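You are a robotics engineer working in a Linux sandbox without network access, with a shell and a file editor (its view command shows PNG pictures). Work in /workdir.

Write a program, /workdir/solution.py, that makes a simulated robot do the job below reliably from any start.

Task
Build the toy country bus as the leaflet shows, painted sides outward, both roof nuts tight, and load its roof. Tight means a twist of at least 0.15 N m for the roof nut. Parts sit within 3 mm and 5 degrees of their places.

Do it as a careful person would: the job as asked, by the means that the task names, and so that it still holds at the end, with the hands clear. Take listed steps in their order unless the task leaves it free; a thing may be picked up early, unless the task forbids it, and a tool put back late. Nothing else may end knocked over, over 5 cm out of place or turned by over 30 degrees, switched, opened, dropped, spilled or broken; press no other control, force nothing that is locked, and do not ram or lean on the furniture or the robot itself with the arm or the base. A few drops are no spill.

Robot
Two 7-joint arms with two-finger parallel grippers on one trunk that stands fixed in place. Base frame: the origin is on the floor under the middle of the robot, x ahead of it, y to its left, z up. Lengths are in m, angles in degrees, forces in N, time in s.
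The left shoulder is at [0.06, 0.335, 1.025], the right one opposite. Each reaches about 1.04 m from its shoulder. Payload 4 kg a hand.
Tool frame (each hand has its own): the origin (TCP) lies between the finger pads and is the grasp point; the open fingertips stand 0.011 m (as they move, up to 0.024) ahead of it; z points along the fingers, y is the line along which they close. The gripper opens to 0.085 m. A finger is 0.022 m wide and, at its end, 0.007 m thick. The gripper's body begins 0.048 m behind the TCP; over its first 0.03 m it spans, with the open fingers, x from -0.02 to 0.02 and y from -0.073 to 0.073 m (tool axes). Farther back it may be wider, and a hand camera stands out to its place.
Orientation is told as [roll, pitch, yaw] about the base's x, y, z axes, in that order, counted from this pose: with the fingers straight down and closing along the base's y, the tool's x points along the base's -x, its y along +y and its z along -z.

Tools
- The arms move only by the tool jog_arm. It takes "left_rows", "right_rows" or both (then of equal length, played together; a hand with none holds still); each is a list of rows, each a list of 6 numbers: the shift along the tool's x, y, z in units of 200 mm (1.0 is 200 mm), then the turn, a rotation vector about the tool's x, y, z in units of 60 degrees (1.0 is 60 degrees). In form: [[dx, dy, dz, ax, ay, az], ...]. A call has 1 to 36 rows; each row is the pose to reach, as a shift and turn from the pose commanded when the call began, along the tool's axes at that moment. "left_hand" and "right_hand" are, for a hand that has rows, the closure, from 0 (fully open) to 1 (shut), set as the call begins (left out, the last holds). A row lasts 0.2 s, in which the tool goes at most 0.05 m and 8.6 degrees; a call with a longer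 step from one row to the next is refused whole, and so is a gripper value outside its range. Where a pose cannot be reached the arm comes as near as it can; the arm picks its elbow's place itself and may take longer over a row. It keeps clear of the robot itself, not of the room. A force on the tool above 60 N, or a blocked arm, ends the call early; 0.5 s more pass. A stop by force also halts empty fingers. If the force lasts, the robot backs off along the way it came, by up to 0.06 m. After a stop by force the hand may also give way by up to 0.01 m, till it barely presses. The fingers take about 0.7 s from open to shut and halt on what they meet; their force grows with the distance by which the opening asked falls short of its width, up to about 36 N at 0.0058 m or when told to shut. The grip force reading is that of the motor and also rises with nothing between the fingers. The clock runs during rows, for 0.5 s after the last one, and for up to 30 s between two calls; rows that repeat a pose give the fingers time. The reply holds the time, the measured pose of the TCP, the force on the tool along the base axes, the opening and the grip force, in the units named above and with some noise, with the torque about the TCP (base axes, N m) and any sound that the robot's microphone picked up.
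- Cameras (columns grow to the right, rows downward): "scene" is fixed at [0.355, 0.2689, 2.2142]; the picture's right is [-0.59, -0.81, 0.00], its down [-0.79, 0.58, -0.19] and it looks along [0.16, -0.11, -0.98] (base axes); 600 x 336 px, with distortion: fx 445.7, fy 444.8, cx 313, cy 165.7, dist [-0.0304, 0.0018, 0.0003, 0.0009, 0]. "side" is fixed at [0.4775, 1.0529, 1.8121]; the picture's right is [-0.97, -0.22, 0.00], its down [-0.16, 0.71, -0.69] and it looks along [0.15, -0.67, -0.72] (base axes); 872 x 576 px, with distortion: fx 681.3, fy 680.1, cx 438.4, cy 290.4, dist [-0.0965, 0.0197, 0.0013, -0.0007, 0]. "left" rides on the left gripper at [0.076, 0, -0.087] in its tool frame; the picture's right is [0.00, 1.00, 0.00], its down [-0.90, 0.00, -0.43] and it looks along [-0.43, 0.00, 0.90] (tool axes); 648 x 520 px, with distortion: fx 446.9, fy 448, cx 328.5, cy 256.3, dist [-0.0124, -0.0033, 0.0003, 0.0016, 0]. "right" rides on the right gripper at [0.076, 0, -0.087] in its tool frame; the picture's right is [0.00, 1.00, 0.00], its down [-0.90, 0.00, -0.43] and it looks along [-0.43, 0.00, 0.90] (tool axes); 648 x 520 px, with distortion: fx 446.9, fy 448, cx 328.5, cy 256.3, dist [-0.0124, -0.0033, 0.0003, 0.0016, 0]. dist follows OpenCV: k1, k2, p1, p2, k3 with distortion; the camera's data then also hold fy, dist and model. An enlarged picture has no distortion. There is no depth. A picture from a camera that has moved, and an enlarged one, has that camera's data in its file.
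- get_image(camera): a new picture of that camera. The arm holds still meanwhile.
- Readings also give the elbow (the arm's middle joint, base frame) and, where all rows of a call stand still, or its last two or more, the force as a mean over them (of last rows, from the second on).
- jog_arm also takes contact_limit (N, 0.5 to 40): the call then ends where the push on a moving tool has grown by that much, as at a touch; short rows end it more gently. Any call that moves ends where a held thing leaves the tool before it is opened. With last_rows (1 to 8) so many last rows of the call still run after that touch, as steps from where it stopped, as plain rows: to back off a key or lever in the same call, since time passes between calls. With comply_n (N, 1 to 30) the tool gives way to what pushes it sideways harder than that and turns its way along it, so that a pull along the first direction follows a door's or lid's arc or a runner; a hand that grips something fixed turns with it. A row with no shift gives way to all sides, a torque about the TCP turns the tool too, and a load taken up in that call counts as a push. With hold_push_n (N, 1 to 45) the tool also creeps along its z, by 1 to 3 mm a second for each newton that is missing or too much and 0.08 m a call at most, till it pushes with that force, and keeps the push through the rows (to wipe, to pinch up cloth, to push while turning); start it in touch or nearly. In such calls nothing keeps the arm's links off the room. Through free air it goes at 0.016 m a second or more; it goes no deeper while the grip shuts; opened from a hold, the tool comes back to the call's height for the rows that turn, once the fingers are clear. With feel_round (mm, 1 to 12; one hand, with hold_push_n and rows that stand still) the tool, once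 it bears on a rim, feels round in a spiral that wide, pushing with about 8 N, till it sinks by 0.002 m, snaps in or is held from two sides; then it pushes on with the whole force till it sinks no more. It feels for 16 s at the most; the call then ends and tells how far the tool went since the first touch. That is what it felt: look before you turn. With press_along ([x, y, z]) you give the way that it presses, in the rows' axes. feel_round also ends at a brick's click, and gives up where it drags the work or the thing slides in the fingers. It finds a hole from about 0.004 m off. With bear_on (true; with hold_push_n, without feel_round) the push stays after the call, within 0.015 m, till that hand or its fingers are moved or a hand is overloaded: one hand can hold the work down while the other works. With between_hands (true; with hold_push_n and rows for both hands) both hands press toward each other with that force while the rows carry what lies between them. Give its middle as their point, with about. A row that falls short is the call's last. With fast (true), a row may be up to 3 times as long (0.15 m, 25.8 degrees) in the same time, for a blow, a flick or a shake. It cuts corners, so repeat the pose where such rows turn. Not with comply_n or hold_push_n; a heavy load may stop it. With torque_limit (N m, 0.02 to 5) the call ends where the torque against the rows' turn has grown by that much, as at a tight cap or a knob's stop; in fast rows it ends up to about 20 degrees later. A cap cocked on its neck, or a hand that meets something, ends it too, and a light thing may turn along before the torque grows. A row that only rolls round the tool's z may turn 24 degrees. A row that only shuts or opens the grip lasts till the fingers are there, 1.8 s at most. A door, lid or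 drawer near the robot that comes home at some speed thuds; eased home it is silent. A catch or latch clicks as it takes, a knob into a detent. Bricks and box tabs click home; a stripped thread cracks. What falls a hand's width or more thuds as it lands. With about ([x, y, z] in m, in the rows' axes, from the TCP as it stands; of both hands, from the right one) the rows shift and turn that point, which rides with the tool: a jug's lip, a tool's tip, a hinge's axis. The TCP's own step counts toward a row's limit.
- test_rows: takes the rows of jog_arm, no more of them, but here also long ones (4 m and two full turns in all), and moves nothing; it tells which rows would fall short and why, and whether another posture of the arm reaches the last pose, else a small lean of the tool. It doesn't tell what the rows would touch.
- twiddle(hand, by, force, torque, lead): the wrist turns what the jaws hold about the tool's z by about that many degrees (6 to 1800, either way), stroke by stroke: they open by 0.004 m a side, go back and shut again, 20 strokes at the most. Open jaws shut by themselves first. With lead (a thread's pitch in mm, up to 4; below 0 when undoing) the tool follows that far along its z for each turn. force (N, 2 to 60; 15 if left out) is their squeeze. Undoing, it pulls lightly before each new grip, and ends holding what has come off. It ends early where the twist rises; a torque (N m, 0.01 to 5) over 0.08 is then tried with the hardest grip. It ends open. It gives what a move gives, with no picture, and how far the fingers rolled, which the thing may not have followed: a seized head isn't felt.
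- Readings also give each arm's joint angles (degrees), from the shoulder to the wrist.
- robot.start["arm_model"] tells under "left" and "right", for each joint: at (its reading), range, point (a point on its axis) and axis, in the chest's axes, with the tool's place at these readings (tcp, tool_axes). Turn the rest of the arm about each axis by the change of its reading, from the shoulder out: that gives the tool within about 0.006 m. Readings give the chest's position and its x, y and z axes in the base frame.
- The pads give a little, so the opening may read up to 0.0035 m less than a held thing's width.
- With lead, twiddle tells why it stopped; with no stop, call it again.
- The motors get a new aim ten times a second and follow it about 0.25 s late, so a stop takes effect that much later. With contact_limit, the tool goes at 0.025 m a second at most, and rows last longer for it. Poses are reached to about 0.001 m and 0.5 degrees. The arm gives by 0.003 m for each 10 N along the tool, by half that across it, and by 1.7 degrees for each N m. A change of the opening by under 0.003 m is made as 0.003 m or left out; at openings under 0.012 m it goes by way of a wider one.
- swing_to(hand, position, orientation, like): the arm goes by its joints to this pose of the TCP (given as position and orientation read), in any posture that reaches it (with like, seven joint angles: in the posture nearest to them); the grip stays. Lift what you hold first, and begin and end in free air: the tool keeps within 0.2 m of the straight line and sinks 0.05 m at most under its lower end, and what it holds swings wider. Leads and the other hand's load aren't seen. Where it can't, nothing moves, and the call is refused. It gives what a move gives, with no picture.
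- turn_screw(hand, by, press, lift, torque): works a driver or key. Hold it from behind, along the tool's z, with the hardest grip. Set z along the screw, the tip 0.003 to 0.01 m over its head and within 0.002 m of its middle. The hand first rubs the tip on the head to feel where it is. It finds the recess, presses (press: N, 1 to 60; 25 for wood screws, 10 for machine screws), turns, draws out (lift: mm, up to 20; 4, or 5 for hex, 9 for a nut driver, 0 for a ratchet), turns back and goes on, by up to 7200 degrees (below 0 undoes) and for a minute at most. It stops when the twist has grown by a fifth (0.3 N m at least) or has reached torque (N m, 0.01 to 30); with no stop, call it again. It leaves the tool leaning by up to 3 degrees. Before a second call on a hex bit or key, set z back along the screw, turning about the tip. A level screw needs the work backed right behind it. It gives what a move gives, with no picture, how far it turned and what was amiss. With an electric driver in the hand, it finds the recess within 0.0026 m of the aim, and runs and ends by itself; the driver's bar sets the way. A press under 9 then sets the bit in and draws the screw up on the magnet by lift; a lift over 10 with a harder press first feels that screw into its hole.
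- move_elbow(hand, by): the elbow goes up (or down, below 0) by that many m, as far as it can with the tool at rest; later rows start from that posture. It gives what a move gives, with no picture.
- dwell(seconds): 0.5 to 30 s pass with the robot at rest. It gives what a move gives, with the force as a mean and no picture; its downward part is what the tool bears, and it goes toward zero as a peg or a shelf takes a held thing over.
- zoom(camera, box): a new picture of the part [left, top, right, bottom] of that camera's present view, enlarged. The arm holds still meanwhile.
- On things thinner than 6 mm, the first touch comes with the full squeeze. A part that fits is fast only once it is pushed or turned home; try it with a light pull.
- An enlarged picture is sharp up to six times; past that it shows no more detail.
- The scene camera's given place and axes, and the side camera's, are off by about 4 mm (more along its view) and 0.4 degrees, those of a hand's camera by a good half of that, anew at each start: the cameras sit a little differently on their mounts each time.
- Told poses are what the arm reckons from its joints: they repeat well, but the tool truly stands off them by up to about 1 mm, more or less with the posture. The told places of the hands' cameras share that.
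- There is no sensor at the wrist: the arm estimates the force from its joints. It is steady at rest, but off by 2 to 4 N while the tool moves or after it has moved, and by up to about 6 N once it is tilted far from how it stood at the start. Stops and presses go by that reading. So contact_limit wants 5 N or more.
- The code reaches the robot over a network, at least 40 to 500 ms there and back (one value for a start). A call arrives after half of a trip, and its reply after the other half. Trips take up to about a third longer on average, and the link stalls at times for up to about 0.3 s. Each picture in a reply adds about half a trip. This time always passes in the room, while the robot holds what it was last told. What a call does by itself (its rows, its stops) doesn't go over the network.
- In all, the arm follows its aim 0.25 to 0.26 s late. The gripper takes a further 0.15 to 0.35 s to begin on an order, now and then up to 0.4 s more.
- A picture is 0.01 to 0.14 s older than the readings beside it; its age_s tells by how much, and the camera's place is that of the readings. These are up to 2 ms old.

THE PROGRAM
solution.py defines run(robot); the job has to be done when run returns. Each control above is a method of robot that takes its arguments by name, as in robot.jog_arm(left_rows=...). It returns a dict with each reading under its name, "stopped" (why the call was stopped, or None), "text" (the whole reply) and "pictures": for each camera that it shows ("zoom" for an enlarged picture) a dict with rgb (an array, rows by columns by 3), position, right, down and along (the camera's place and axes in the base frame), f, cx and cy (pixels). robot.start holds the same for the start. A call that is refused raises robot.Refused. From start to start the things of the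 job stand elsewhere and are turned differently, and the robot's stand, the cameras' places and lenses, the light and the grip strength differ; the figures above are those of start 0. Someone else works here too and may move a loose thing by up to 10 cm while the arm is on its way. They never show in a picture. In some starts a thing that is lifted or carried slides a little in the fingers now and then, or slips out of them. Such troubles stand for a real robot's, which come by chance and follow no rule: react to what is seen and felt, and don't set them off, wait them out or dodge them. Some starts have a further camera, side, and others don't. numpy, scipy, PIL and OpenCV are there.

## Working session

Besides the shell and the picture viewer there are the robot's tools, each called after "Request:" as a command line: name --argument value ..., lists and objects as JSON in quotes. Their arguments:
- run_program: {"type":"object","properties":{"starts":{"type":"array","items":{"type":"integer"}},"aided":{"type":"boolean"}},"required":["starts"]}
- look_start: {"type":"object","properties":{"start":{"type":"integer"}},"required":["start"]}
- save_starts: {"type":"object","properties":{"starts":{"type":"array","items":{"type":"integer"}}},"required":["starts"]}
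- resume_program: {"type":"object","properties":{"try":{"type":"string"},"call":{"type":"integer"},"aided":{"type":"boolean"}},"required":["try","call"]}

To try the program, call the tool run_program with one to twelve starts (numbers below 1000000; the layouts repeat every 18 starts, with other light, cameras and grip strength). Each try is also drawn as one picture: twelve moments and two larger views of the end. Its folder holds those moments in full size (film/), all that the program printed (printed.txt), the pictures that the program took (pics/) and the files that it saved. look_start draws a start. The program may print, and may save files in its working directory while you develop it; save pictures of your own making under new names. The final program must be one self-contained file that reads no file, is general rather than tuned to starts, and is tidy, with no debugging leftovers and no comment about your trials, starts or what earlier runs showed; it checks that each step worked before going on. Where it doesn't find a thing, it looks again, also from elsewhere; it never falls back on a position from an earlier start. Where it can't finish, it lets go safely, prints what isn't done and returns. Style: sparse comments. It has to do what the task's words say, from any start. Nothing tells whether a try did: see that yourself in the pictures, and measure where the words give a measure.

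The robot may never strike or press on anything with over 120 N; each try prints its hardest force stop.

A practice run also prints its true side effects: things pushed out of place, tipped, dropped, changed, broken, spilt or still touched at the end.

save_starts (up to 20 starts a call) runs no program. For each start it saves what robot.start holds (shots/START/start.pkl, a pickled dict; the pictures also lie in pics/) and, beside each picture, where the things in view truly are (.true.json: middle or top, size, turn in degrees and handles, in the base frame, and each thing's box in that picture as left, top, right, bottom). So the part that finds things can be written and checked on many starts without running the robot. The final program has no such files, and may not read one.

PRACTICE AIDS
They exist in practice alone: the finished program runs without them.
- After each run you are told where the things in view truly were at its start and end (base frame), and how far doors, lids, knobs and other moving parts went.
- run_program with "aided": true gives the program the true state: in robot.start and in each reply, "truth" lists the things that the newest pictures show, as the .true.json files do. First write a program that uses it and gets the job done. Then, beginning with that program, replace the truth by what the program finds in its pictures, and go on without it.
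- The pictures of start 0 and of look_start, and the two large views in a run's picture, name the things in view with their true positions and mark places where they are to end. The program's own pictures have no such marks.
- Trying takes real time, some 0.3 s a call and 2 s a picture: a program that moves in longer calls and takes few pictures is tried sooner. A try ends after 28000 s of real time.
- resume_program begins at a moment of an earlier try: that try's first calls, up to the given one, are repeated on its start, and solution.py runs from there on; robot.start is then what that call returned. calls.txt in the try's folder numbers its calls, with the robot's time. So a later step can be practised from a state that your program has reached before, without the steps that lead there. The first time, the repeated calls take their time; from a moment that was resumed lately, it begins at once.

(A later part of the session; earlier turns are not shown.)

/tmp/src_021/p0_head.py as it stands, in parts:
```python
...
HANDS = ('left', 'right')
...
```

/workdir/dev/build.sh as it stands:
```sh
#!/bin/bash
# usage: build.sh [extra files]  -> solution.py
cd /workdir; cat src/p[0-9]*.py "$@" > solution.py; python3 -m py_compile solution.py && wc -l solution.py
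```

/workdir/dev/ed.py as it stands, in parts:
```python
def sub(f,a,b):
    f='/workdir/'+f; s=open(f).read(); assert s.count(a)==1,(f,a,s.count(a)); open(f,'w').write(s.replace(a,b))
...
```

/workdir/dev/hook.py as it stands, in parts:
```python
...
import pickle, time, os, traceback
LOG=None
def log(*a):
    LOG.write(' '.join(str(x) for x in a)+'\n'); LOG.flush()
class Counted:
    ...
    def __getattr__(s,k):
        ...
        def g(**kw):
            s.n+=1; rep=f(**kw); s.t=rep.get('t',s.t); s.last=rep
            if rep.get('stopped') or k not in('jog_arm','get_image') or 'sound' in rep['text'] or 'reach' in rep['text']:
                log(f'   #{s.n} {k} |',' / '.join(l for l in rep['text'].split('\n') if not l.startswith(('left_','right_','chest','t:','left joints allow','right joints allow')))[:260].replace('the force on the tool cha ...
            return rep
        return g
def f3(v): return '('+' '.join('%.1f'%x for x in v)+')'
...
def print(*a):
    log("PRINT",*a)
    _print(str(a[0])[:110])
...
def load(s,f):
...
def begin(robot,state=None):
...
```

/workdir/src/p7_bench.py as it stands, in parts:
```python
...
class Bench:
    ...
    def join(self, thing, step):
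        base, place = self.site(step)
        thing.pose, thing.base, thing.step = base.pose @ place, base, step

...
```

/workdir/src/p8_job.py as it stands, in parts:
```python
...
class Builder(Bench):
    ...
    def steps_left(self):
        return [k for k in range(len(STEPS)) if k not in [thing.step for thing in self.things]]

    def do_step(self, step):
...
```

Request:
run_program --starts '[324,325,326,327,328,329]'

```text
start 324: the program ran to its end; ended at 1668 s after 715 calls; force stops 0; side effects: none; picture: runs/028_start324/film.png
truly, at the start (base frame, m): bus chassis middle [0.777, 0.073, 0.769], turned -92.0 degrees; radiator grille middle [0.589, 0.514, 0.761], turned -86.0 degrees; bus bonnet middle [0.646, 0.225, 0.76], turned -118.0 degrees; windscreen frame middle [0.598, 0.46, 0.792], turned -77.0 degrees; bus tailboard middle [0.593, 0.385, 0.792], turned -94.0 degrees; green bus seat middle [0.627, -0.077, 0.765], turned -86.0 degrees; orange bus seat middle [0.586, -0.228, 0.765], turned -84.0 degrees; purple bus seat middle [0.614, -0.153, 0.765], turned -116.0 degrees; teal bus seat middle [0.581, -0.297, 0.765], turned -73.0 degrees; bus side board middle [0.578, 0.141, 0.751], turned -91.0 degrees; bus side board middle [0.614, 0.07, 0.751], turned -89.0 degrees; bus roof middle [0.772, 0.416, 0.751], turned -99.0 degrees; roof crest middle [0.586, 0.32, 0.751], turned -56.0 degrees; bus ladder middle [0.569, -0.371, 0.792], turned -86.0 degrees; toy coffee sack middle [0.696, -0.144, 0.755], turned -81.0 degrees; toy orange load middle [0.671, -0.236, 0.754], turned -100.0 degrees
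truly, at the end (base frame, m): bus chassis middle [0.62, -0.028, 0.769], turned -89.0 degrees; radiator grille middle [0.617, 0.135, 0.811], turned -88.0 degrees; bus bonnet middle [0.617, 0.094, 0.81], turned -90.0 degrees; windscreen frame middle [0.618, 0.054, 0.842], turned -90.0 degrees; bus tailboard middle [0.622, -0.15, 0.842], turned -90.0 degrees; green bus seat middle [0.619, 0.018, 0.815], turned -89.0 degrees; orange bus seat middle [0.619, -0.025, 0.815], turned -89.0 degrees; purple bus seat middle [0.62, -0.066, 0.815], turned -89.0 degrees; teal bus seat middle [0.621, -0.108, 0.815], turned -89.0 degrees; bus side board middle [0.665, -0.046, 0.801], turned 91.0 degrees; bus side board middle [0.575, -0.048, 0.801], turned -89.0 degrees; bus roof middle [0.62, -0.04, 0.889], turned -89.0 degrees; roof crest middle [0.617, 0.082, 0.898], turned -89.0 degrees; bus ladder middle [0.649, -0.183, 0.842], turned -89.0 degrees; toy coffee sack middle [0.598, 0.005, 0.902], turned -88.0 degrees; toy orange load middle [0.641, 0.006, 0.901], turned -88.0 degrees
Trouble: the left arm was stopped: stopped in row 3 (left hand): the held thing left the tool; the commanded p
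Trouble: the purple seat is not where it was.
The bus is built and loaded.

start 325: the program ran to its end; ended at 1749 s after 760 calls; force stops 0; side effects: none; picture: runs/028_start325/film.png
truly, at the start (base frame, m): bus chassis middle [0.745, 0.065, 0.769], turned -92.0 degrees; radiator grille middle [0.592, 0.551, 0.761], turned -104.0 degrees; bus bonnet middle [0.609, 0.206, 0.76], turned -92.0 degrees; windscreen frame middle [0.616, 0.449, 0.792], turned -79.0 degrees; bus tailboard middle [0.596, 0.391, 0.792], turned -105.0 degrees; green bus seat middle [0.581, -0.085, 0.765], turned -83.0 degrees; orange bus seat middle [0.613, -0.239, 0.765], turned -90.0 degrees; purple bus seat middle [0.61, -0.174, 0.765], turned -104.0 degrees; teal bus seat middle [0.59, -0.292, 0.765], turned -110.0 degrees; bus side board middle [0.555, 0.042, 0.751], turned -92.0 degrees; bus side board middle [0.626, 0.041, 0.751], turned -90.0 degrees; bus roof middle [0.78, 0.429, 0.751], turned -72.0 degrees; roof crest middle [0.623, 0.285, 0.751], turned -74.0 degrees; bus ladder middle [0.593, -0.379, 0.792], turned -63.0 degrees; toy coffee sack middle [0.701, -0.17, 0.755], turned -80.0 degrees; toy orange load middle [0.689, -0.237, 0.754], turned -105.0 degrees
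truly, at the end (base frame, m): bus chassis middle [0.619, -0.027, 0.769], turned -89.0 degrees; radiator grille middle [0.618, 0.137, 0.811], turned -89.0 degrees; bus bonnet middle [0.618, 0.096, 0.81], turned -89.0 degrees; windscreen frame middle [0.618, 0.056, 0.842], turned -90.0 degrees; bus tailboard middle [0.621, -0.149, 0.842], turned -90.0 degrees; green bus seat middle [0.618, 0.019, 0.815], turned -89.0 degrees; orange bus seat middle [0.619, -0.023, 0.815], turned -89.0 degrees; purple bus seat middle [0.62, -0.065, 0.815], turned -89.0 degrees; teal bus seat middle [0.62, -0.107, 0.815], turned -89.0 degrees; bus side board middle [0.664, -0.045, 0.801], turned 91.0 degrees; bus side board middle [0.574, -0.046, 0.801], turned -89.0 degrees; bus roof middle [0.619, -0.038, 0.889], turned -89.0 degrees; roof crest middle [0.616, 0.084, 0.898], turned -89.0 degrees; bus ladder middle [0.647, -0.182, 0.842], turned -89.0 degrees; toy coffee sack middle [0.596, 0.007, 0.902], turned -89.0 degrees; toy orange load middle [0.64, 0.008, 0.901], turned -89.0 degrees
Trouble: the board does not sit in its place.
Trouble: the nut is not where it was.
The bus is built and loaded.

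start 326: the program ran to its end; ended at 1470 s after 695 calls; force stops 0; side effects: none; picture: runs/028_start326/film.png
truly, at the start (base frame, m): bus chassis middle [0.748, 0.086, 0.769], turned -90.0 degrees; radiator grille middle [0.594, 0.54, 0.761], turned -77.0 degrees; bus bonnet middle [0.582, 0.221, 0.76], turned -58.0 degrees; windscreen frame middle [0.6, 0.453, 0.792], turned -70.0 degrees; bus tailboard middle [0.59, 0.347, 0.792], turned -83.0 degrees; green bus seat middle [0.619, -0.078, 0.765], turned -114.0 degrees; orange bus seat middle [0.592, -0.211, 0.765], turned -79.0 degrees; purple bus seat middle [0.622, -0.149, 0.765], turned -81.0 degrees; teal bus seat middle [0.596, -0.276, 0.765], turned -79.0 degrees; bus side board middle [0.576, 0.064, 0.751], turned -89.0 degrees; bus side board middle [0.612, 0.068, 0.751], turned -93.0 degrees; bus roof middle [0.798, 0.439, 0.751], turned -62.0 degrees; roof crest middle [0.596, 0.285, 0.751], turned -84.0 degrees; bus ladder middle [0.717, -0.297, 0.792], turned -121.0 degrees; toy coffee sack middle [0.709, -0.149, 0.755], turned -81.0 degrees; toy orange load middle [0.71, -0.227, 0.754], turned -90.0 degrees
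truly, at the end (base frame, m): bus chassis middle [0.619, -0.026, 0.769], turned -90.0 degrees; radiator grille middle [0.618, 0.138, 0.811], turned -90.0 degrees; bus bonnet middle [0.618, 0.096, 0.81], turned -91.0 degrees; windscreen frame middle [0.618, 0.057, 0.842], turned -90.0 degrees; bus tailboard middle [0.62, -0.148, 0.842], turned -90.0 degrees; green bus seat middle [0.619, 0.02, 0.815], turned -89.0 degrees; orange bus seat middle [0.619, -0.022, 0.815], turned -89.0 degrees; purple bus seat middle [0.62, -0.064, 0.815], turned -90.0 degrees; teal bus seat middle [0.62, -0.106, 0.815], turned -90.0 degrees; bus side board middle [0.664, -0.044, 0.801], turned 90.0 degrees; bus side board middle [0.575, -0.045, 0.801], turned -90.0 degrees; bus roof middle [0.619, -0.037, 0.889], turned -89.0 degrees; roof crest middle [0.618, 0.085, 0.898], turned -89.0 degrees; bus ladder middle [0.647, -0.181, 0.842], turned -90.0 degrees; toy coffee sack middle [0.597, 0.008, 0.902], turned -90.0 degrees; toy orange load middle [0.641, 0.009, 0.901], turned -89.0 degrees
Trouble: the nut did not stay as it was laid.
The bus is built and loaded.

start 327: the program ran to its end; ended at 1575 s after 730 calls; force stops 0; side effects: none; picture: runs/028_start327/film.png
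truly, at the start (base frame, m): bus chassis middle [0.765, 0.065, 0.769], turned -86.0 degrees; radiator grille middle [0.615, 0.541, 0.761], turned -65.0 degrees; bus bonnet middle [0.626, 0.227, 0.76], turned -96.0 degrees; windscreen frame middle [0.599, 0.465, 0.792], turned -90.0 degrees; bus tailboard middle [0.607, 0.36, 0.792], turned -104.0 degrees; green bus seat middle [0.598, -0.102, 0.765], turned -98.0 degrees; orange bus seat middle [0.577, -0.219, 0.765], turned -86.0 degrees; purple bus seat middle [0.622, -0.166, 0.765], turned -97.0 degrees; teal bus seat middle [0.592, -0.285, 0.765], turned -94.0 degrees; bus side board middle [0.57, 0.039, 0.751], turned -98.0 degrees; bus side board middle [0.621, 0.028, 0.751], turned -91.0 degrees; bus roof middle [0.753, 0.422, 0.751], turned -93.0 degrees; roof crest middle [0.597, 0.301, 0.751], turned -80.0 degrees; bus ladder middle [0.567, -0.34, 0.792], turned -58.0 degrees; toy coffee sack middle [0.704, -0.179, 0.755], turned -88.0 degrees; toy orange load middle [0.698, -0.249, 0.754], turned -86.0 degrees
truly, at the end (base frame, m): bus chassis middle [0.619, -0.021, 0.769], turned -90.0 degrees; radiator grille middle [0.618, 0.143, 0.811], turned -90.0 degrees; bus bonnet middle [0.618, 0.101, 0.81], turned -89.0 degrees; windscreen frame middle [0.618, 0.061, 0.842], turned -90.0 degrees; bus tailboard middle [0.621, -0.143, 0.842], turned -90.0 degrees; green bus seat middle [0.618, 0.025, 0.815], turned -90.0 degrees; orange bus seat middle [0.619, -0.017, 0.815], turned -89.0 degrees; purple bus seat middle [0.619, -0.059, 0.815], turned -90.0 degrees; teal bus seat middle [0.62, -0.101, 0.815], turned -90.0 degrees; bus side board middle [0.574, -0.04, 0.801], turned -90.0 degrees; bus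 side board middle [0.664, -0.04, 0.801], turned 90.0 degrees; bus roof middle [0.619, -0.032, 0.889], turned -89.0 degrees; roof crest middle [0.618, 0.089, 0.898], turned -89.0 degrees; bus ladder middle [0.647, -0.176, 0.842], turned -89.0 degrees; toy coffee sack middle [0.597, 0.013, 0.902], turned -88.0 degrees; toy orange load middle [0.641, 0.013, 0.901], turned -89.0 degrees
Trouble: the left arm was stopped: stopped in row 4 (left hand): the held thing left the tool; the commanded p
Trouble: the left arm was stopped: stopped in row 4 (left hand): the held thing left the tool; the commanded p
The bus is built and loaded.

start 328: the program ran to its end; ended at 1395 s after 554 calls; force stops 0; side effects: none; picture: runs/028_start328/film.png
truly, at the start (base frame, m): bus chassis middle [0.731, 0.081, 0.769], turned -88.0 degrees; radiator grille middle [0.643, 0.557, 0.761], turned -103.0 degrees; bus bonnet middle [0.595, 0.199, 0.76], turned -92.0 degrees; windscreen frame middle [0.594, 0.445, 0.792], turned -107.0 degrees; bus tailboard middle [0.602, 0.392, 0.792], turned -85.0 degrees; green bus seat middle [0.581, -0.082, 0.765], turned -67.0 degrees; orange bus seat middle [0.614, -0.218, 0.765], turned -110.0 degrees; purple bus seat middle [0.582, -0.137, 0.765], turned -89.0 degrees; teal bus seat middle [0.576, -0.296, 0.765], turned -97.0 degrees; bus side board middle [0.575, 0.06, 0.751], turned -90.0 degrees; bus side board middle [0.613, 0.06, 0.751], turned -84.0 degrees; bus roof middle [0.808, 0.429, 0.751], turned -103.0 degrees; roof crest middle [0.599, 0.261, 0.751], turned -93.0 degrees; bus ladder middle [0.587, -0.358, 0.792], turned -124.0 degrees; toy coffee sack middle [0.68, -0.135, 0.755], turned -99.0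 degrees; toy orange load middle [0.715, -0.209, 0.754], turned -95.0 degrees
truly, at the end (base frame, m): bus chassis middle [0.62, -0.029, 0.769], turned -90.0 degrees; radiator grille middle [0.62, 0.136, 0.811], turned -90.0 degrees; bus bonnet middle [0.62, 0.094, 0.81], turned -90.0 degrees; windscreen frame middle [0.621, 0.054, 0.842], turned -90.0 degrees; bus tailboard middle [0.621, -0.15, 0.842], turned -90.0 degrees; green bus seat middle [0.62, 0.017, 0.815], turned -90.0 degrees; orange bus seat middle [0.62, -0.025, 0.815], turned -90.0 degrees; purple bus seat middle [0.621, -0.067, 0.815], turned -90.0 degrees; teal bus seat middle [0.621, -0.109, 0.815], turned -90.0 degrees; bus side board middle [0.665, -0.047, 0.801], turned 90.0 degrees; bus side board middle [0.615, 0.441, 0.746], turned -92.0 degrees; bus roof middle [0.808, 0.429, 0.751], turned -103.0 degrees; roof crest middle [0.599, 0.261, 0.751], turned -93.0 degrees; bus ladder middle [0.587, -0.358, 0.792], turned -124.0 degrees; toy coffee sack middle [0.614, -0.27, 0.755], turned -92.0 degrees; toy orange load middle [0.715, -0.209, 0.754], turned -95.0 degrees
Trouble: the left arm was stopped: stopped in row 4 (left hand): the held thing left the tool; the commanded p
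Trouble: the board is not where it was.
Trouble: something is in the way of the board.
Trouble: something is in the way of the board.
Trouble: something is in the way of the board.
Trouble: something is in the way of the board.
Trouble: something is in the way of the board.
Trouble: something is in the way of the board.
Trouble: something is in the way of the board.
Not done. Still to be fitted: board, roof, nut, nut, ladder, crest, wheel, churn, suitcase, oranges, sack.

start 329: the program ran to its end; ended at 1725 s after 779 calls; force stops 0; side effects: none; picture: runs/028_start329/film.png
truly, at the start (base frame, m): bus chassis middle [0.753, 0.087, 0.769], turned -95.0 degrees; radiator grille middle [0.605, 0.516, 0.761], turned -104.0 degrees; bus bonnet middle [0.577, 0.217, 0.76], turned -87.0 degrees; windscreen frame middle [0.615, 0.449, 0.792], turned -96.0 degrees; bus tailboard middle [0.589, 0.385, 0.792], turned -86.0 degrees; green bus seat middle [0.576, -0.096, 0.765], turned -91.0 degrees; orange bus seat middle [0.621, -0.236, 0.765], turned -89.0 degrees; purple bus seat middle [0.593, -0.17, 0.765], turned -73.0 degrees; teal bus seat middle [0.621, -0.286, 0.765], turned -101.0 degrees; bus side board middle [0.573, 0.06, 0.751], turned -94.0 degrees; bus side board middle [0.645, 0.055, 0.751], turned -92.0 degrees; bus roof middle [0.751, 0.436, 0.751], turned -86.0 degrees; roof crest middle [0.613, 0.335, 0.751], turned -88.0 degrees; bus ladder middle [0.568, -0.381, 0.792], turned -62.0 degrees; toy coffee sack middle [0.705, -0.168, 0.755], turned -70.0 degrees; toy orange load middle [0.704, -0.274, 0.754], turned -99.0 degrees
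truly, at the end (base frame, m): bus chassis middle [0.616, -0.028, 0.769], turned -89.0 degrees; radiator grille middle [0.614, 0.136, 0.811], turned -89.0 degrees; bus bonnet middle [0.614, 0.095, 0.81], turned -91.0 degrees; windscreen frame middle [0.615, 0.055, 0.842], turned -89.0 degrees; bus tailboard middle [0.618, -0.15, 0.842], turned -90.0 degrees; green bus seat middle [0.616, 0.018, 0.815], turned -89.0 degrees; orange bus seat middle [0.616, -0.024, 0.815], turned -90.0 degrees; purple bus seat middle [0.617, -0.066, 0.815], turned -89.0 degrees; teal bus seat middle [0.617, -0.108, 0.815], turned -89.0 degrees; bus side board middle [0.661, -0.046, 0.801], turned 91.0 degrees; bus side board middle [0.571, -0.047, 0.801], turned -89.0 degrees; bus roof middle [0.616, -0.039, 0.889], turned -89.0 degrees; roof crest middle [0.614, 0.082, 0.898], turned -89.0 degrees; bus ladder middle [0.644, -0.183, 0.842], turned -89.0 degrees; toy coffee sack middle [0.594, 0.006, 0.902], turned -89.0 degrees; toy orange load middle [0.637, 0.006, 0.901], turned -89.0 degrees
Trouble: the left arm was stopped: stopped in row 3 (left hand): the held thing left the tool; the commanded p
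Trouble: the left arm was stopped: stopped in row 3 (left hand): the held thing left the tool; the commanded p
Trouble: the left arm was stopped: stopped in row 4 (left hand): the held thing left the tool; the commanded p
Trouble: the right arm was stopped: stopped in row 2 (right hand): the held thing left the tool; the commanded
The bus is built and loaded.
```

```bash
cd /workdir/dev; grep -n "^==\|PRINT\|take\|REFIND\|refound\|free m" ../runs/028_start328/log.txt | tail -70 | cut -c1-260
```

```text
241:== #323 t573 cpu122 board
242: #323 t573 take board m2.8 left w12 o24 at (5.0 0.0 35.5) yaw 88>90 lean (-0.0 -0.0) ease 108 66 from (637.9 413.9) to (575.4 -47.3)
246:PRINT Trouble: the left arm was stopped: stopped in row 4 (left hand): the held thing left the tool; the commanded pose is now the measured one.
247:== #334 t591 cpu123 review board
249: #344 REFIND board
251:  free m2.52 (630.0 414.4 746.0) (-0.00 1.00 0.00) -83
252:  free m2.39 (630.5 413.8 746.0) (-0.00 1.00 0.00) -83
254:  refound (630.5 413.8 746.0) (-0.00 1.00 0.00) -83
274:== #353 t663 cpu170 board
275: #353 t663 take board m-3.1 left w22 o34 at (-5.0 22.5 11.0) yaw 277>240 lean (-24.8 -3.2) ease 134 123 from (641.5 415.2) to (647.0 444.7) up (-0.00 1.00 0.00)>(-1.00 0.00 0.00) lean2 (56.4 -32.4)
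281: #369 t718 take board m-0.8 left w12 o24 at (-83.0 0.0 31.0) yaw 150>270 lean (-30.0 -51.9) ease 92 52 from (646.9 444.8) to (637.4 450.2) up (-1.00 0.00 0.00)>(0.00 0.00 1.00) lean2 (-30.0 -0.1)
303: #403 t770 take board m2.8 left w12 o24 at (5.0 0.0 35.5) yaw 263>90 lean (-0.0 0.0) ease 157 66 from (616.0 429.6) to (575.6 -47.3)
306:PRINT Trouble: the board is not where it was.
307:== #405 t773 cpu200 review board
311: #413 REFIND board
313:  free m2.31 (615.4 442.1 746.0) (-0.00 -1.00 0.00) 88
316:  free m2.35 (615.2 442.0 746.0) (0.00 -1.00 0.00) 88
318:  refound (615.2 442.0 746.0) (0.00 -1.00 0.00) 88
338:== #421 t820 cpu224 board
339: #421 t820 take board m-3.1 left w22 o34 at (5.0 -22.5 11.0) yaw 268>240 lean (-25.0 0.9) ease 117 111 from (626.2 441.6) to (635.0 444.7) up (0.00 -1.00 0.00)>(1.00 0.00 0.00) lean2 (56.3 -32.5)
345:PRINT Trouble: something is in the way of the board.
346:== #426 t859 cpu248 review board
350: #434 REFIND board
352:  free m2.31 (615.3 442.3 746.0) (0.00 -1.00 0.00) 88
355:  free m2.34 (615.2 442.0 746.0) (-0.00 -1.00 0.00) 88
357:  refound (615.2 442.0 746.0) (-0.00 -1.00 0.00) 88
377:== #442 t911 cpu278 board
378: #442 t911 take board m-3.1 left w22 o34 at (5.0 -22.5 11.0) yaw 268>240 lean (-25.0 0.9) ease 117 111 from (626.2 441.7) to (634.9 444.7) up (-0.00 -1.00 0.00)>(1.00 0.00 0.00) lean2 (56.2 -32.6)
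384:PRINT Trouble: something is in the way of the board.
385:== #447 t951 cpu302 review board
389: #455 REFIND board
391:  free m2.32 (615.3 442.4 746.0) (-0.00 -1.00 0.00) 88
394:  free m2.34 (615.2 442.0 746.0) (-0.00 -1.00 0.00) 88
396:  refound (615.2 442.0 746.0) (-0.00 -1.00 0.00) 88
416:== #463 t999 cpu328 board
417: #463 t999 take board m-3.1 left w22 o34 at (5.0 -22.5 11.0) yaw 268>240 lean (-25.0 0.9) ease 117 111 from (626.1 441.6) to (635.0 444.7) up (-0.00 -1.00 0.00)>(1.00 0.00 0.00) lean2 (56.3 -32.5)
423:PRINT Trouble: something is in the way of the board.
424:== #468 t1038 cpu352 review board
428: #476 REFIND board
430:  free m2.32 (615.3 442.5 746.0) (-0.00 -1.00 0.00) 88
433:  free m2.34 (615.3 442.0 746.0) (0.00 -1.00 0.00) 88
435:  refound (615.3 442.0 746.0) (0.00 -1.00 0.00) 88
455:== #484 t1086 cpu378 board
456: #484 t1086 take board m-3.1 left w22 o34 at (5.0 -22.5 11.0) yaw 268>240 lean (-25.0 0.9) ease 116 112 from (626.3 441.6) to (635.0 444.7) up (0.00 -1.00 0.00)>(1.00 0.00 0.00) lean2 (56.4 -32.4)
462:PRINT Trouble: something is in the way of the board.
463:== #489 t1126 cpu402 review board
467: #497 REFIND board
469:  free m2.31 (615.4 442.4 746.0) (0.00 -1.00 0.00) 88
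472:  free m2.34 (615.2 442.1 746.0) (0.00 -1.00 0.00) 88
474:  refound (615.2 442.1 746.0) (0.00 -1.00 0.00) 88
494:== #505 t1173 cpu431 board
495: #505 t1173 take board m-3.1 left w22 o34 at (5.0 -22.5 11.0) yaw 268>240 lean (-25.0 0.9) ease 116 112 from (626.2 441.7) to (635.0 444.7) up (0.00 -1.00 0.00)>(1.00 0.00 0.00) lean2 (56.4 -32.3)
501:PRINT Trouble: something is in the way of the board.
502:== #510 t1213 cpu456 review board
506: #518 REFIND board
508:  free m2.32 (615.3 442.3 746.0) (0.00 -1.00 0.00) 88
511:  free m2.35 (615.2 442.1 746.0) (0.00 -1.00 0.00) 88
513:  refound (615.2 442.1 746.0) (0.00 -1.00 0.00) 88
533:== #526 t1264 cpu485 board
534: #526 t1264 take board m-3.1 left w22 o34 at (5.0 -22.5 11.0) yaw 268>240 lean (-25.0 0.9) ease 117 112 from (626.2 441.7) to (635.0 444.7) up (0.00 -1.00 0.00)>(1.00 0.00 0.00) lean2 (56.4 -32.3)
540:PRINT Trouble: something is in the way of the board.
541:== #531 t1303 cpu510 review board
545: #539 REFIND board
547:  free m2.32 (615.2 442.4 746.0) (0.00 -1.00 0.00) 88
550:  free m2.34 (615.3 442.0 746.0) (0.00 -1.00 0.00) 88
552:  refound (615.3 442.0 746.0) (0.00 -1.00 0.00) 88
572:== #547 t1352 cpu540 board
573: #547 t1352 take board m-3.1 left w22 o34 at (5.0 -22.5 11.0) yaw 268>240 lean (-25.0 0.9) ease 117 113 from (626.2 441.6) to (635.0 444.7) up (0.00 -1.00 0.00)>(1.00 0.00 0.00) lean2 (56.5 -32.2)
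579:PRINT Trouble: something is in the way of the board.
580:PRINT Not done. Still to be fitted: board, roof, nut, nut, ladder, crest, wheel, churn, suitcase, oranges, sack.
```

View /workdir/runs/028_start328/film.png

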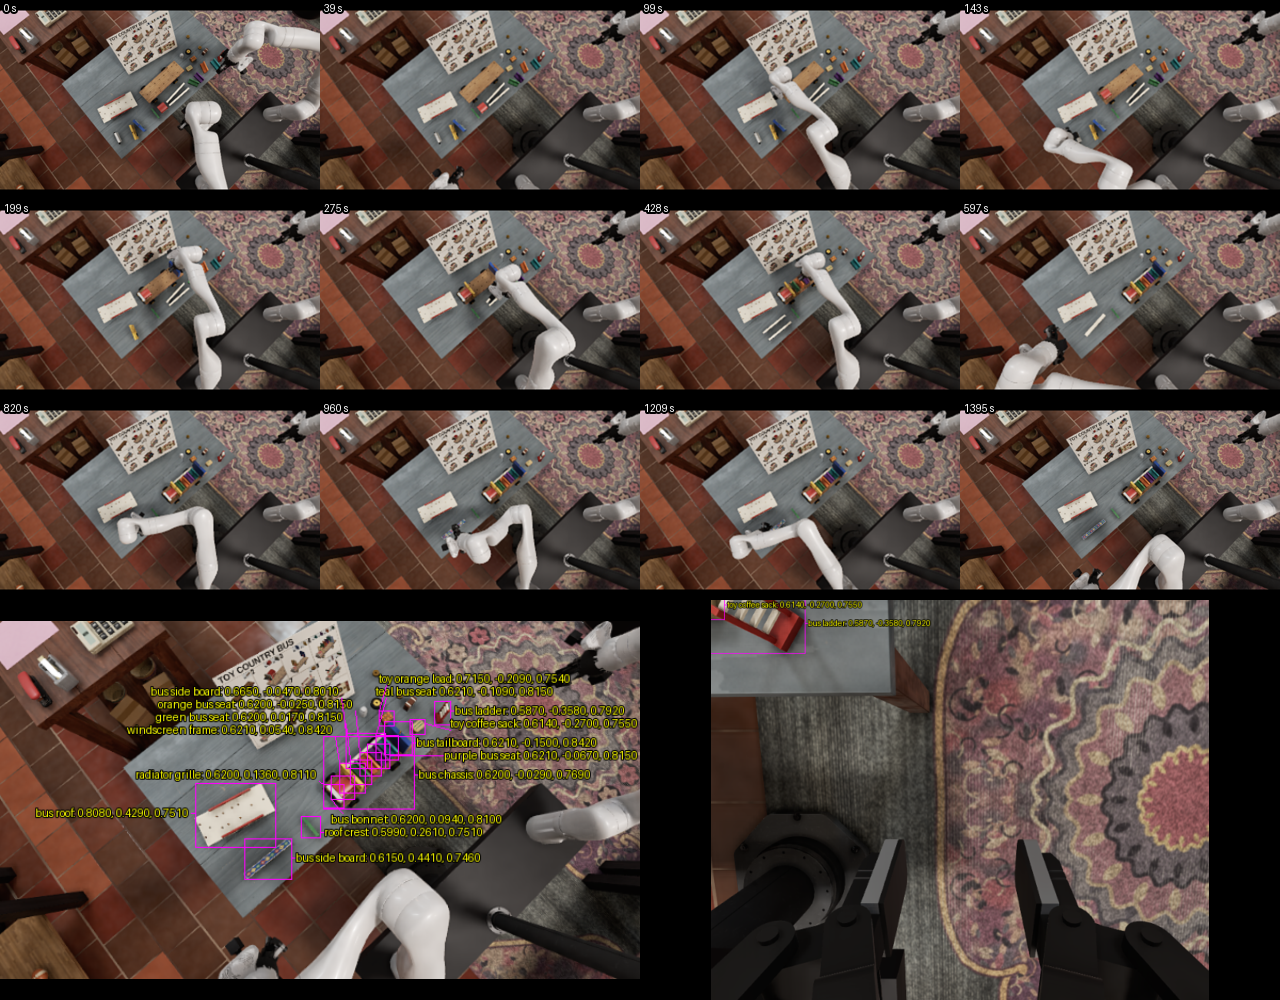

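```bash
cd /workdir/dev; sed -n '274,312p;338,346p;377,385p' ../runs/028_start328/log.txt | cut -c1-300; sed -n '422,427p' ../runs/028_start328/calls.txt | cut -c1-300; ls ../runs/028_start328/fits | sed -n '150,215p' | tr '\n' ' '
```

```text
== #353 t663 cpu170 board
 #353 t663 take board m-3.1 left w22 o34 at (-5.0 22.5 11.0) yaw 277>240 lean (-24.8 -3.2) ease 134 123 from (641.5 415.2) to (647.0 444.7) up (-0.00 1.00 0.00)>(-1.00 0.00 0.00) lean2 (56.4 -32.4)
   #356 fit board q1.00 (0.8 -0.4 0.5)(-0.0 -0.0 -0.1) e149
   #360 gripped 22.1 (0.3 0.0 0.0)(0.0 0.1 0.0)
   #364 fit board held q0.97 (-0.1 -0.3 -0.1)(-0.1 0.0 0.0) e135
   #366 jog_arm | stopped in row 5 (left hand): TOUCH [[-2.1, 2.2, 3.1]]
   #369 fit board q0.99 (-0.1 0.3 -0.1)(-0.0 0.0 -0.0) e145
 #369 t718 take board m-0.8 left w12 o24 at (-83.0 0.0 31.0) yaw 150>270 lean (-30.0 -51.9) ease 92 52 from (646.9 444.8) to (637.4 450.2) up (-1.00 0.00 0.00)>(0.00 0.00 1.00) lean2 (-30.0 -0.1)
   #373 fit board q0.99 (0.9 0.9 -0.0)(-0.1 0.0 0.0) e169
   #378 gripped 12.0 (0.2 0.0 -0.3)(0.0 -0.1 0.0)
   #380 jog_arm | left hand out of reach, approached as far as the arm can: row 14 (row 14: joint 7 at its end (1 is at the shoulder); short by 0.004 m and 7.0 degrees) [[-2.0, -0.9, -1.5]]
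   #381 jog_arm | left hand out of reach, approached as far as the arm can: row 1 (row 1: joint 7 at its end (1 is at the shoulder); short by 0.027 m and 7.0 degrees) [[-0.4, 0.8, 0.2]]
   #382 fit board held q0.84 (-0.0 0.3 0.1)(-0.2 0.1 0.0) e84
   #383 jog_arm | left hand out of reach, approached as far as the arm can: row 1 (row 1: joint 7 at its end (1 is at the shoulder); short by 0.024 m and 8.0 degrees) [[-0.4, 0.8, 0.1]]
   #384 jog_arm | left hand out of reach, approached as far as the arm can: row 1 (row 1: joint 7 at its end (1 is at the shoulder); short by 0.028 m and 7.0 degrees) [[0.7, 0.7, 2.6]]
   #385 fit board held q0.85 (-1.7 -0.6 2.4)(-3.4 1.7 -1.7) e119
   #386 jog_arm | left hand out of reach, approached as far as the arm can: row 1 (row 1: joint 7 at its end (1 is at the shoulder); short by 0.025 m and 7.0 degrees) [[-0.4, -0.6, 1.1]]
   #387 jog_arm | left hand out of reach, approached as far as the arm can: row 1 (row 1: joint 7 at its end (1 is at the shoulder); short by 0.027 m and 7.0 degrees) [[-0.8, -0.8, -0.2]]
   #388 fit board held q0.85 (-0.1 0.2 0.1)(-0.3 0.1 -0.0) e86
   #389 jog_arm | left hand out of reach, approached as far as the arm can: row 1 (row 1: joint 7 at its end (1 is at the shoulder); short by 0.023 m and 7.0 degrees) [[-0.7, -0.8, -0.3]]
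   #390 jog_arm | left hand out of reach, approached as far as the arm can: row 1 (row 1: joint 7 at its end (1 is at the shoulder); short by 0.028 m and 7.0 degrees) [[0.1, -1.4, 0.4]]
   #391 jog_arm | left hand out of reach, approached as far as the arm can: row 1 (row 1: joint 7 at its end (1 is at the shoulder); short by 0.029 m and 7.0 degrees) [[-0.8, -0.9, -0.7]]
   #392 jog_arm | left hand out of reach, approached as far as the arm can: row 2 (row 2: joint 6, 7 at its end (1 is at the shoulder); short by 0.003 m and 1.0 degrees) [[0.0, -0.4, 0.5]]
   #395 fit board q0.69 (7.2 -4.9 0.0)(0.0 0.0 17.6) e169
   #398 jog_arm | left hand out of reach, approached as far as the arm can: row 8 (row 8: joint 7 at its end (1 is at the shoulder); short by 0.003 m and 3.0 degrees) [[-1.5, -1.4, 1.5]]
  mark not cream -0.17
   #402 jog_arm | left hand out of reach, approached as far as the arm can: row 9 (row 9: joint 7 at its end (1 is at the shoulder); short by 0.009 m and 10.0 degrees) [[0.0, -0.5, 2.1]]
  mark not cream -0.07
  hole shade 1.26
 #403 t770 take board m2.8 left w12 o24 at (5.0 0.0 35.5) yaw 263>90 lean (-0.0 0.0) ease 157 66 from (616.0 429.6) to (575.6 -47.3)
   #404 jog_arm | left hand out of reach, approached as far as the arm can: row 1 (row 1: joint 7 at its end (1 is at the shoulder); short by 0.017 m and 6.0 degrees) [[-0.9, -0.1, 0.7]]
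   #405 fit board q0.92 (4.3 -4.7 -0.1)(0.0 0.0 5.2) e151
PRINT Trouble: the board is not where it was.
== #405 t773 cpu200 review board
   #406 jog_arm | left hand out of reach, approached as far as the arm can: row 1 (row 1: joint 7 at its end (1 is at the shoulder); short by 0.035 m and 6.0 degrees) [[-1.7, 0.6, 1.4]]
   #410 jog_arm | left hand out of reach, approached as far as the arm can: row 10 (row 10: joint 7 at its end (1 is at the shoulder); short by 0.006 m and 4.0 degrees) [[-0.6, 0.3, 2.3]]
   #413 fit chassis q0.89 (0.8 2.6 -0.6)(-0.0 -0.0 -0.1) e31
 #413 REFIND board
  search board 
== #421 t820 cpu224 board
 #421 t820 take board m-3.1 left w22 o34 at (5.0 -22.5 11.0) yaw 268>240 lean (-25.0 0.9) ease 117 111 from (626.2 441.6) to (635.0 444.7) up (0.00 -1.00 0.00)>(1.00 0.00 0.00) lean2 (56.3 -32.5)
   #422 jog_arm | left hand out of reach, approached as far as the arm can: row 20 (row 20: joint 7 at its end (1 is at the shoulder); short by 0.006 m and 10.0 degrees) [[-0.4, 0.1, 0.8]]
   #423 fit board q0.90 (0.3 -0.0 -0.7)(-0.0 -0.0 0.0) e277
   #424 jog_arm | left hand out of reach, approached as far as the arm can: row 1 (row 1: joint 7 at its end (1 is at the shoulder); short by 0.006 m and 6.0 degrees) [[-0.2, 0.0, 0.8]]
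   #425 jog_arm | left hand out of reach, approached as far as the arm can: row 1 (row 1: joint 7 at its end (1 is at the shoulder); short by 0.007 m and 6.0 degrees) [[-0.3, 0.0, 0.8]]
   #426 jog_arm | left hand out of reach, approached as far as the arm can: row 1 (row 1: joint 7 at its end (1 is at the shoulder); short by 0.01 m and 6.0 degrees) [[-0.3, 0.0, 0.9]]
PRINT Trouble: something is in the way of the board.
== #426 t859 cpu248 review board
== #442 t911 cpu278 board
 #442 t911 take board m-3.1 left w22 o34 at (5.0 -22.5 11.0) yaw 268>240 lean (-25.0 0.9) ease 117 111 from (626.2 441.7) to (634.9 444.7) up (-0.00 -1.00 0.00)>(1.00 0.00 0.00) lean2 (56.2 -32.6)
   #443 jog_arm | left hand out of reach, approached as far as the arm can: row 20 (row 20: joint 7 at its end (1 is at the shoulder); short by 0.005 m and 10.0 degrees) [[0.1, -0.2, 1.4]]
   #444 fit board q0.90 (0.1 -0.0 -0.7)(-0.0 -0.0 0.0) e274
   #445 jog_arm | left hand out of reach, approached as far as the arm can: row 1 (row 1: joint 7 at its end (1 is at the shoulder); short by 0.006 m and 6.0 degrees) [[0.1, -0.1, 1.4]]
   #446 jog_arm | left hand out of reach, approached as far as the arm can: row 1 (row 1: joint 7 at its end (1 is at the shoulder); short by 0.006 m and 6.0 degrees) [[0.0, -0.8, -0.7]]
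   #447 jog_arm | left hand out of reach, approached as far as the arm can: row 1 (row 1: joint 7 at its end (1 is at the shoulder); short by 0.009 m and 6.0 degrees) [[0.0, -0.7, -0.7]]
PRINT Trouble: something is in the way of the board.
== #447 t951 cpu302 review board
422 855.0 s jog_arm
423 855.3 s get_image
424 856.8 s jog_arm
425 857.8 s jog_arm
426 858.9 s jog_arm
427 860.7 s jog_arm
0476_chassis.jpg 0476_free.jpg 0484_chassis.jpg 0484_free.jpg 0486_board.jpg 0497_chassis.jpg 0497_free.jpg 0505_chassis.jpg 0505_free.jpg 0507_board.jpg 0518_chassis.jpg 0518_free.jpg 0526_chassis.jpg 0526_free.jpg 0528_board.jpg 0539_chassis.jpg 0539_free.jpg 0547_chassis.jpg 0547_free.jpg 0549_board.jpg 
```

```bash
cd /workdir/dev; export OMP_NUM_THREADS=1 OPENBLAS_NUM_THREADS=1
python3 - <<'EOF'
import pickle, numpy as np
np.set_printoptions(precision=3,suppress=True,linewidth=160)
s=pickle.load(open('/workdir/shots/0/start.pkl','rb'))
for h in ('left','right'):
    m=s['arm_model'][h]
    for k,v in m.items(): print(h,k,np.array(v).tolist())
EOF
grep -h "out of reach" ../runs/02[0-8]_*/log.txt | sed 's/.*(row [0-9]*: //; s/; short.*//' | sort | uniq -c | sort -rn
grep -c "joint.*at its end" ../runs/02[0-8]_*/log.txt | grep -v ":0"
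cat > e15.py <<'EOF'
def run(robot):
    b=begin(robot,'/workdir/runs/028_start328/state_426.pkl'); a=b.arms[0]
    def show(tag,r): log(tag,r['left_joint angles'],r['left_elbow'],r['left_position'],r['left_orientation'],r.get('stopped'),'|',' / '.join(l for l in r['text'].split('\n') if not l.startswith(('left_','right_','chest','t:')))[:400])
    show('now',robot.start)
    show('up',robot.jog_arm(left_rows=[[0,0,-0.1,0,0,0],[0,0,-0.2,0,0,0]]))
    log(robot.test_rows(left_rows=[[0,0,0,0,0,0.2]])['text']); log(robot.test_rows(left_rows=[[0,0,0,0,0,-0.2]])['text'])
    show('elbow',robot.move_elbow(hand='left',by=0.3))
    log(robot.test_rows(left_rows=[[0,0,0,0,0,0.2]])['text']); log(robot.test_rows(left_rows=[[0,0,0,0,0,-0.2]])['text'])
EOF
./build.sh dev/hook.py dev/e15.py
```

```text
left at [-2.85, 18.14, -39.81, 81.05, 11.56, 84.92, 143.41]
left range [[-175.0, 175.0], [-126.0, 126.0], [-175.0, 175.0], [2.0, 145.0], [-175.0, 175.0], [-117.0, 117.0], [-175.0, 175.0]]
left point [[0.06, 0.33, -0.1284], [0.0597, 0.3354, 0.0], [0.1248, 0.345, 0.1999], [0.1866, 0.3432, 0.4011], [0.3498, 0.2144, 0.384], [0.4344, 0.1514, 0.3746], [0.4344, 0.1513, 0.2071]]
left axis [[0.0, 0.0, -1.0], [-0.0497, 0.9988, 0.0], [0.311, 0.0155, 0.9503], [0.5694, 0.7975, -0.1994], [0.8001, -0.5934, -0.0884], [0.5957, 0.8032, 0.0003], [0.0002, 0.0002, -1.0]]
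left slides [False, False, False, False, False, False, False]
left tcp [0.4344, 0.1514, 0.0651]
left tool_axes [[-1.0, -0.0005, -0.0002], [-0.0005, 1.0, 0.0002], [0.0002, 0.0002, -1.0]]
right at [-37.06, 32.51, -74.75, 87.55, 31.42, 83.87, 141.25]
right range [[-175.0, 175.0], [-126.0, 126.0], [-175.0, 175.0], [2.0, 145.0], [-175.0, 175.0], [-117.0, 117.0], [-175.0, 175.0]]
right point [[0.06, -0.33, -0.1284], [0.0568, -0.3343, 0.0], [0.1431, -0.4075, 0.1774], [0.2302, -0.4712, 0.3581], [0.3889, -0.3371, 0.3395], [0.471, -0.2711, 0.3284], [0.4711, -0.2709, 0.1609]]
right axis [[0.0, 0.0, 1.0], [0.6027, 0.798, 0.0], [-0.4288, 0.3239, -0.8433], [-0.4907, 0.7003, 0.5184], [-0.7761, -0.6217, 0.1053], [-0.6252, 0.7805, 0.0], [-0.0012, -0.0009, 1.0]]
right slides [False, False, False, False, False, False, False]
right tcp [0.4712, -0.2707, 0.0189]
right tool_axes [[-1.0, 0.001, -0.0012], [0.001, 1.0, 0.0009], [0.0012, 0.0009, -1.0]]
     60 joint 7 at its end (1 is at the shoulder)
      9 joint 6, 7 at its end (1 is at the shoulder)
../runs/028_start328/log.txt:69
2020 solution.py
```

Request:
resume_program --try "028_start328" --call 426

```text
start 328: the program ran to its end; ended at 864 s after 6 calls; force stops 0; side effects: none; picture: runs/029_start328/film.png
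truly, at the start (base frame, m): bus chassis middle [0.731, 0.081, 0.769], turned -88.0 degrees; radiator grille middle [0.643, 0.557, 0.761], turned -103.0 degrees; bus bonnet middle [0.595, 0.199, 0.76], turned -92.0 degrees; windscreen frame middle [0.594, 0.445, 0.792], turned -107.0 degrees; bus tailboard middle [0.602, 0.392, 0.792], turned -85.0 degrees; green bus seat middle [0.581, -0.082, 0.765], turned -67.0 degrees; orange bus seat middle [0.614, -0.218, 0.765], turned -110.0 degrees; purple bus seat middle [0.582, -0.137, 0.765], turned -89.0 degrees; teal bus seat middle [0.576, -0.296, 0.765], turned -97.0 degrees; bus side board middle [0.575, 0.06, 0.751], turned -90.0 degrees; bus side board middle [0.613, 0.06, 0.751], turned -84.0 degrees; bus roof middle [0.808, 0.429, 0.751], turned -103.0 degrees; roof crest middle [0.599, 0.261, 0.751], turned -93.0 degrees; bus ladder middle [0.587, -0.358, 0.792], turned -124.0 degrees; toy coffee sack middle [0.68, -0.135, 0.755], turned -99.0 degrees; toy orange load middle [0.715, -0.209, 0.754], turned -95.0 degrees
truly, at the end (base frame, m): bus chassis middle [0.62, -0.029, 0.769], turned -90.0 degrees; radiator grille middle [0.62, 0.136, 0.811], turned -90.0 degrees; bus bonnet middle [0.62, 0.094, 0.81], turned -90.0 degrees; windscreen frame middle [0.621, 0.054, 0.842], turned -90.0 degrees; bus tailboard middle [0.621, -0.15, 0.842], turned -90.0 degrees; green bus seat middle [0.62, 0.017, 0.815], turned -90.0 degrees; orange bus seat middle [0.62, -0.025, 0.815], turned -90.0 degrees; purple bus seat middle [0.621, -0.067, 0.815], turned -90.0 degrees; teal bus seat middle [0.621, -0.109, 0.815], turned -90.0 degrees; bus side board middle [0.665, -0.047, 0.801], turned 90.0 degrees; bus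 side board middle [0.615, 0.441, 0.746], turned -92.0 degrees; bus roof middle [0.808, 0.429, 0.751], turned -103.0 degrees; roof crest middle [0.599, 0.261, 0.751], turned -93.0 degrees; bus ladder middle [0.587, -0.358, 0.792], turned -124.0 degrees; toy coffee sack middle [0.614, -0.27, 0.755], turned -92.0 degrees; toy orange load middle [0.715, -0.209, 0.754], turned -95.0 degrees
```

```bash
cd /workdir/dev; cat ../runs/029_start328/log.txt | cut -c1-700; grep -n "joint.*at its end" ../runs/0[01]*/log.txt | head -5 | cut -c1-200
```

```text
now [8.8, 78.2, 87.7, 71.9, 92.3, -109.2, -175.6] [0.4699, 0.278, 1.1051] [0.6141, 0.4519, 0.8158] [11.4, -16.6, -124.8] None | left hand out of reach, approached as far as the arm can: row 1 (row 1: joint 7 at its end (1 is at the shoulder); short by 0.01 m and 6.0 degrees) / left joints allow a turn about the tool's z of: [350.0, 0.0]
up [7.5, 80.7, 97.1, 70.6, 86.3, -117.5, -175.5] [0.4739, 0.2881, 1.086] [0.6119, 0.4617, 0.8427] [11.8, -16.4, -125.2] None | left hand out of reach, approached as far as the arm can: row 2 (row 2: joint 6, 7 at its end (1 is at the shoulder); short by 0.01 m and 0.0 degrees) / left joints allow a turn about the tool's z of: [350.0, 0.0]
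every row is in reach
left hand would fall short: row 1 (row 1: joint 7 at its end (1 is at the shoulder); short by 0.0 m and 12.0 degrees; another posture of the arm reaches the last pose)
elbow [7.3, 74.1, 85.4, 70.7, 96.5, -108.6, -175.4] [0.464, 0.2891, 1.1339] [0.612, 0.4614, 0.8429] [11.9, -16.4, -125.2] None | left hand out of reach, approached as far as the arm can: row 1
every row is in reach
left hand would fall short: row 1 (row 1: joint 7 at its end (1 is at the shoulder); short by 0.0 m and 12.0 degrees; another posture of the arm reaches the last pose)
../runs/016_start4/log.txt:13:   #372 jog_arm | right hand out of reach, approached as far as the arm can: row 2 (row 2: joint 7 at its end (1 is at the shoulder); short by 0.0 m and 13.0 degrees) [[0
../runs/016_start4/log.txt:19:   #376 jog_arm | right hand out of reach, approached as far as the arm can: row 2 (row 2: joint 7 at its end (1 is at the shoulder); short by 0.001 m and 13.0 degrees) [
../runs/016_start4/log.txt:25:   #380 jog_arm | right hand out of reach, approached as far as the arm can: row 6 (row 6: joint 7 at its end (1 is at the shoulder); short by 0.001 m and 18.0 degrees) [
../runs/019_start2/log.txt:225:   #502 jog_arm | left hand out of reach, approached as far as the arm can: row 7 (row 7: joint 6 at its end (1 is at the shoulder); short by 0.009 m and 6.0 degrees) [[
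../runs/019_start2/log.txt:228:   #506 jog_arm | left hand out of reach, approached as far as the arm can: row 2 (row 2: joint 6 at its end (1 is at the shoulder); short by 0.021 m and 0.0 degrees) [[
```

```bash
cd /workdir/dev; export OMP_NUM_THREADS=1 OPENBLAS_NUM_THREADS=1
python3 - <<'EOF'
from ed import *
sub('dev/hook.py',"""            return rep
        return g""","""            for h in HANDS:
                if k!='get_image' and (h+'_rows' in kw or kw.get('hand')==h) and (JOINTS or rep[h+'_joint angles'][5]<30 or rep[h+'_elbow'][2]<1.15):
                    log(f'     #{s.n} J {h}',np.round(rep[h+'_joint angles']).astype(int).tolist(),'elbow',np.round(rep[h+'_elbow'],2).tolist(),np.round(rep[h+'_position'],2).tolist(),np.round(rep[h+'_orientation']).astype(int).tolist())
            return rep
        return g""")
sub('dev/hook.py',"LOG=None\n","LOG=None; JOINTS=False\n")
EOF
cat ed.py | head -20
cat > e15.py <<'EOF'
JOINTS=True
def run(robot):
    b=begin(robot,'/workdir/runs/028_start328/state_353.pkl')
    try: b.do_step(b.steps_left()[0])
    except (Trouble,SystemExit) as e: print('END '+repr(e))
    except Exception: log(traceback.format_exc()); print('CRASH')
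EOF
./build.sh dev/hook.py dev/e15.py
```

```text
def sub(f,a,b):
    f='/workdir/'+f; s=open(f).read(); assert s.count(a)==1,(f,a,s.count(a)); open(f,'w').write(s.replace(a,b))
def between(f,a,b,new):
    f='/workdir/'+f; s=open(f).read(); i=s.index(a); j=s.index(b,i+1) if b else len(s); open(f,'w').write(s[:i]+new+s[j:])
2021 solution.py
```

Request:
resume_program --try "028_start328" --call 353

```text
start 328: the program ran to its end; ended at 750 s after 42 calls; force stops 0; side effects: none; picture: runs/030_start328/film.png
truly, at the start (base frame, m): bus chassis middle [0.731, 0.081, 0.769], turned -88.0 degrees; radiator grille middle [0.643, 0.557, 0.761], turned -103.0 degrees; bus bonnet middle [0.595, 0.199, 0.76], turned -92.0 degrees; windscreen frame middle [0.594, 0.445, 0.792], turned -107.0 degrees; bus tailboard middle [0.602, 0.392, 0.792], turned -85.0 degrees; green bus seat middle [0.581, -0.082, 0.765], turned -67.0 degrees; orange bus seat middle [0.614, -0.218, 0.765], turned -110.0 degrees; purple bus seat middle [0.582, -0.137, 0.765], turned -89.0 degrees; teal bus seat middle [0.576, -0.296, 0.765], turned -97.0 degrees; bus side board middle [0.575, 0.06, 0.751], turned -90.0 degrees; bus side board middle [0.613, 0.06, 0.751], turned -84.0 degrees; bus roof middle [0.808, 0.429, 0.751], turned -103.0 degrees; roof crest middle [0.599, 0.261, 0.751], turned -93.0 degrees; bus ladder middle [0.587, -0.358, 0.792], turned -124.0 degrees; toy coffee sack middle [0.68, -0.135, 0.755], turned -99.0 degrees; toy orange load middle [0.715, -0.209, 0.754], turned -95.0 degrees
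truly, at the end (base frame, m): bus chassis middle [0.62, -0.029, 0.769], turned -90.0 degrees; radiator grille middle [0.62, 0.136, 0.811], turned -90.0 degrees; bus bonnet middle [0.62, 0.094, 0.81], turned -90.0 degrees; windscreen frame middle [0.621, 0.054, 0.842], turned -90.0 degrees; bus tailboard middle [0.621, -0.15, 0.842], turned -90.0 degrees; green bus seat middle [0.62, 0.017, 0.815], turned -90.0 degrees; orange bus seat middle [0.62, -0.025, 0.815], turned -90.0 degrees; purple bus seat middle [0.621, -0.067, 0.815], turned -90.0 degrees; teal bus seat middle [0.621, -0.109, 0.815], turned -90.0 degrees; bus side board middle [0.665, -0.047, 0.801], turned 90.0 degrees; bus side board middle [0.613, 0.434, 0.746], turned -96.0 degrees; bus roof middle [0.808, 0.429, 0.751], turned -103.0 degrees; roof crest middle [0.599, 0.261, 0.751], turned -93.0 degrees; bus ladder middle [0.587, -0.358, 0.792], turned -124.0 degrees; toy coffee sack middle [0.614, -0.27, 0.755], turned -92.0 degrees; toy orange load middle [0.715, -0.209, 0.754], turned -95.0 degrees
END Trouble('the board did not stay as it was laid')
```

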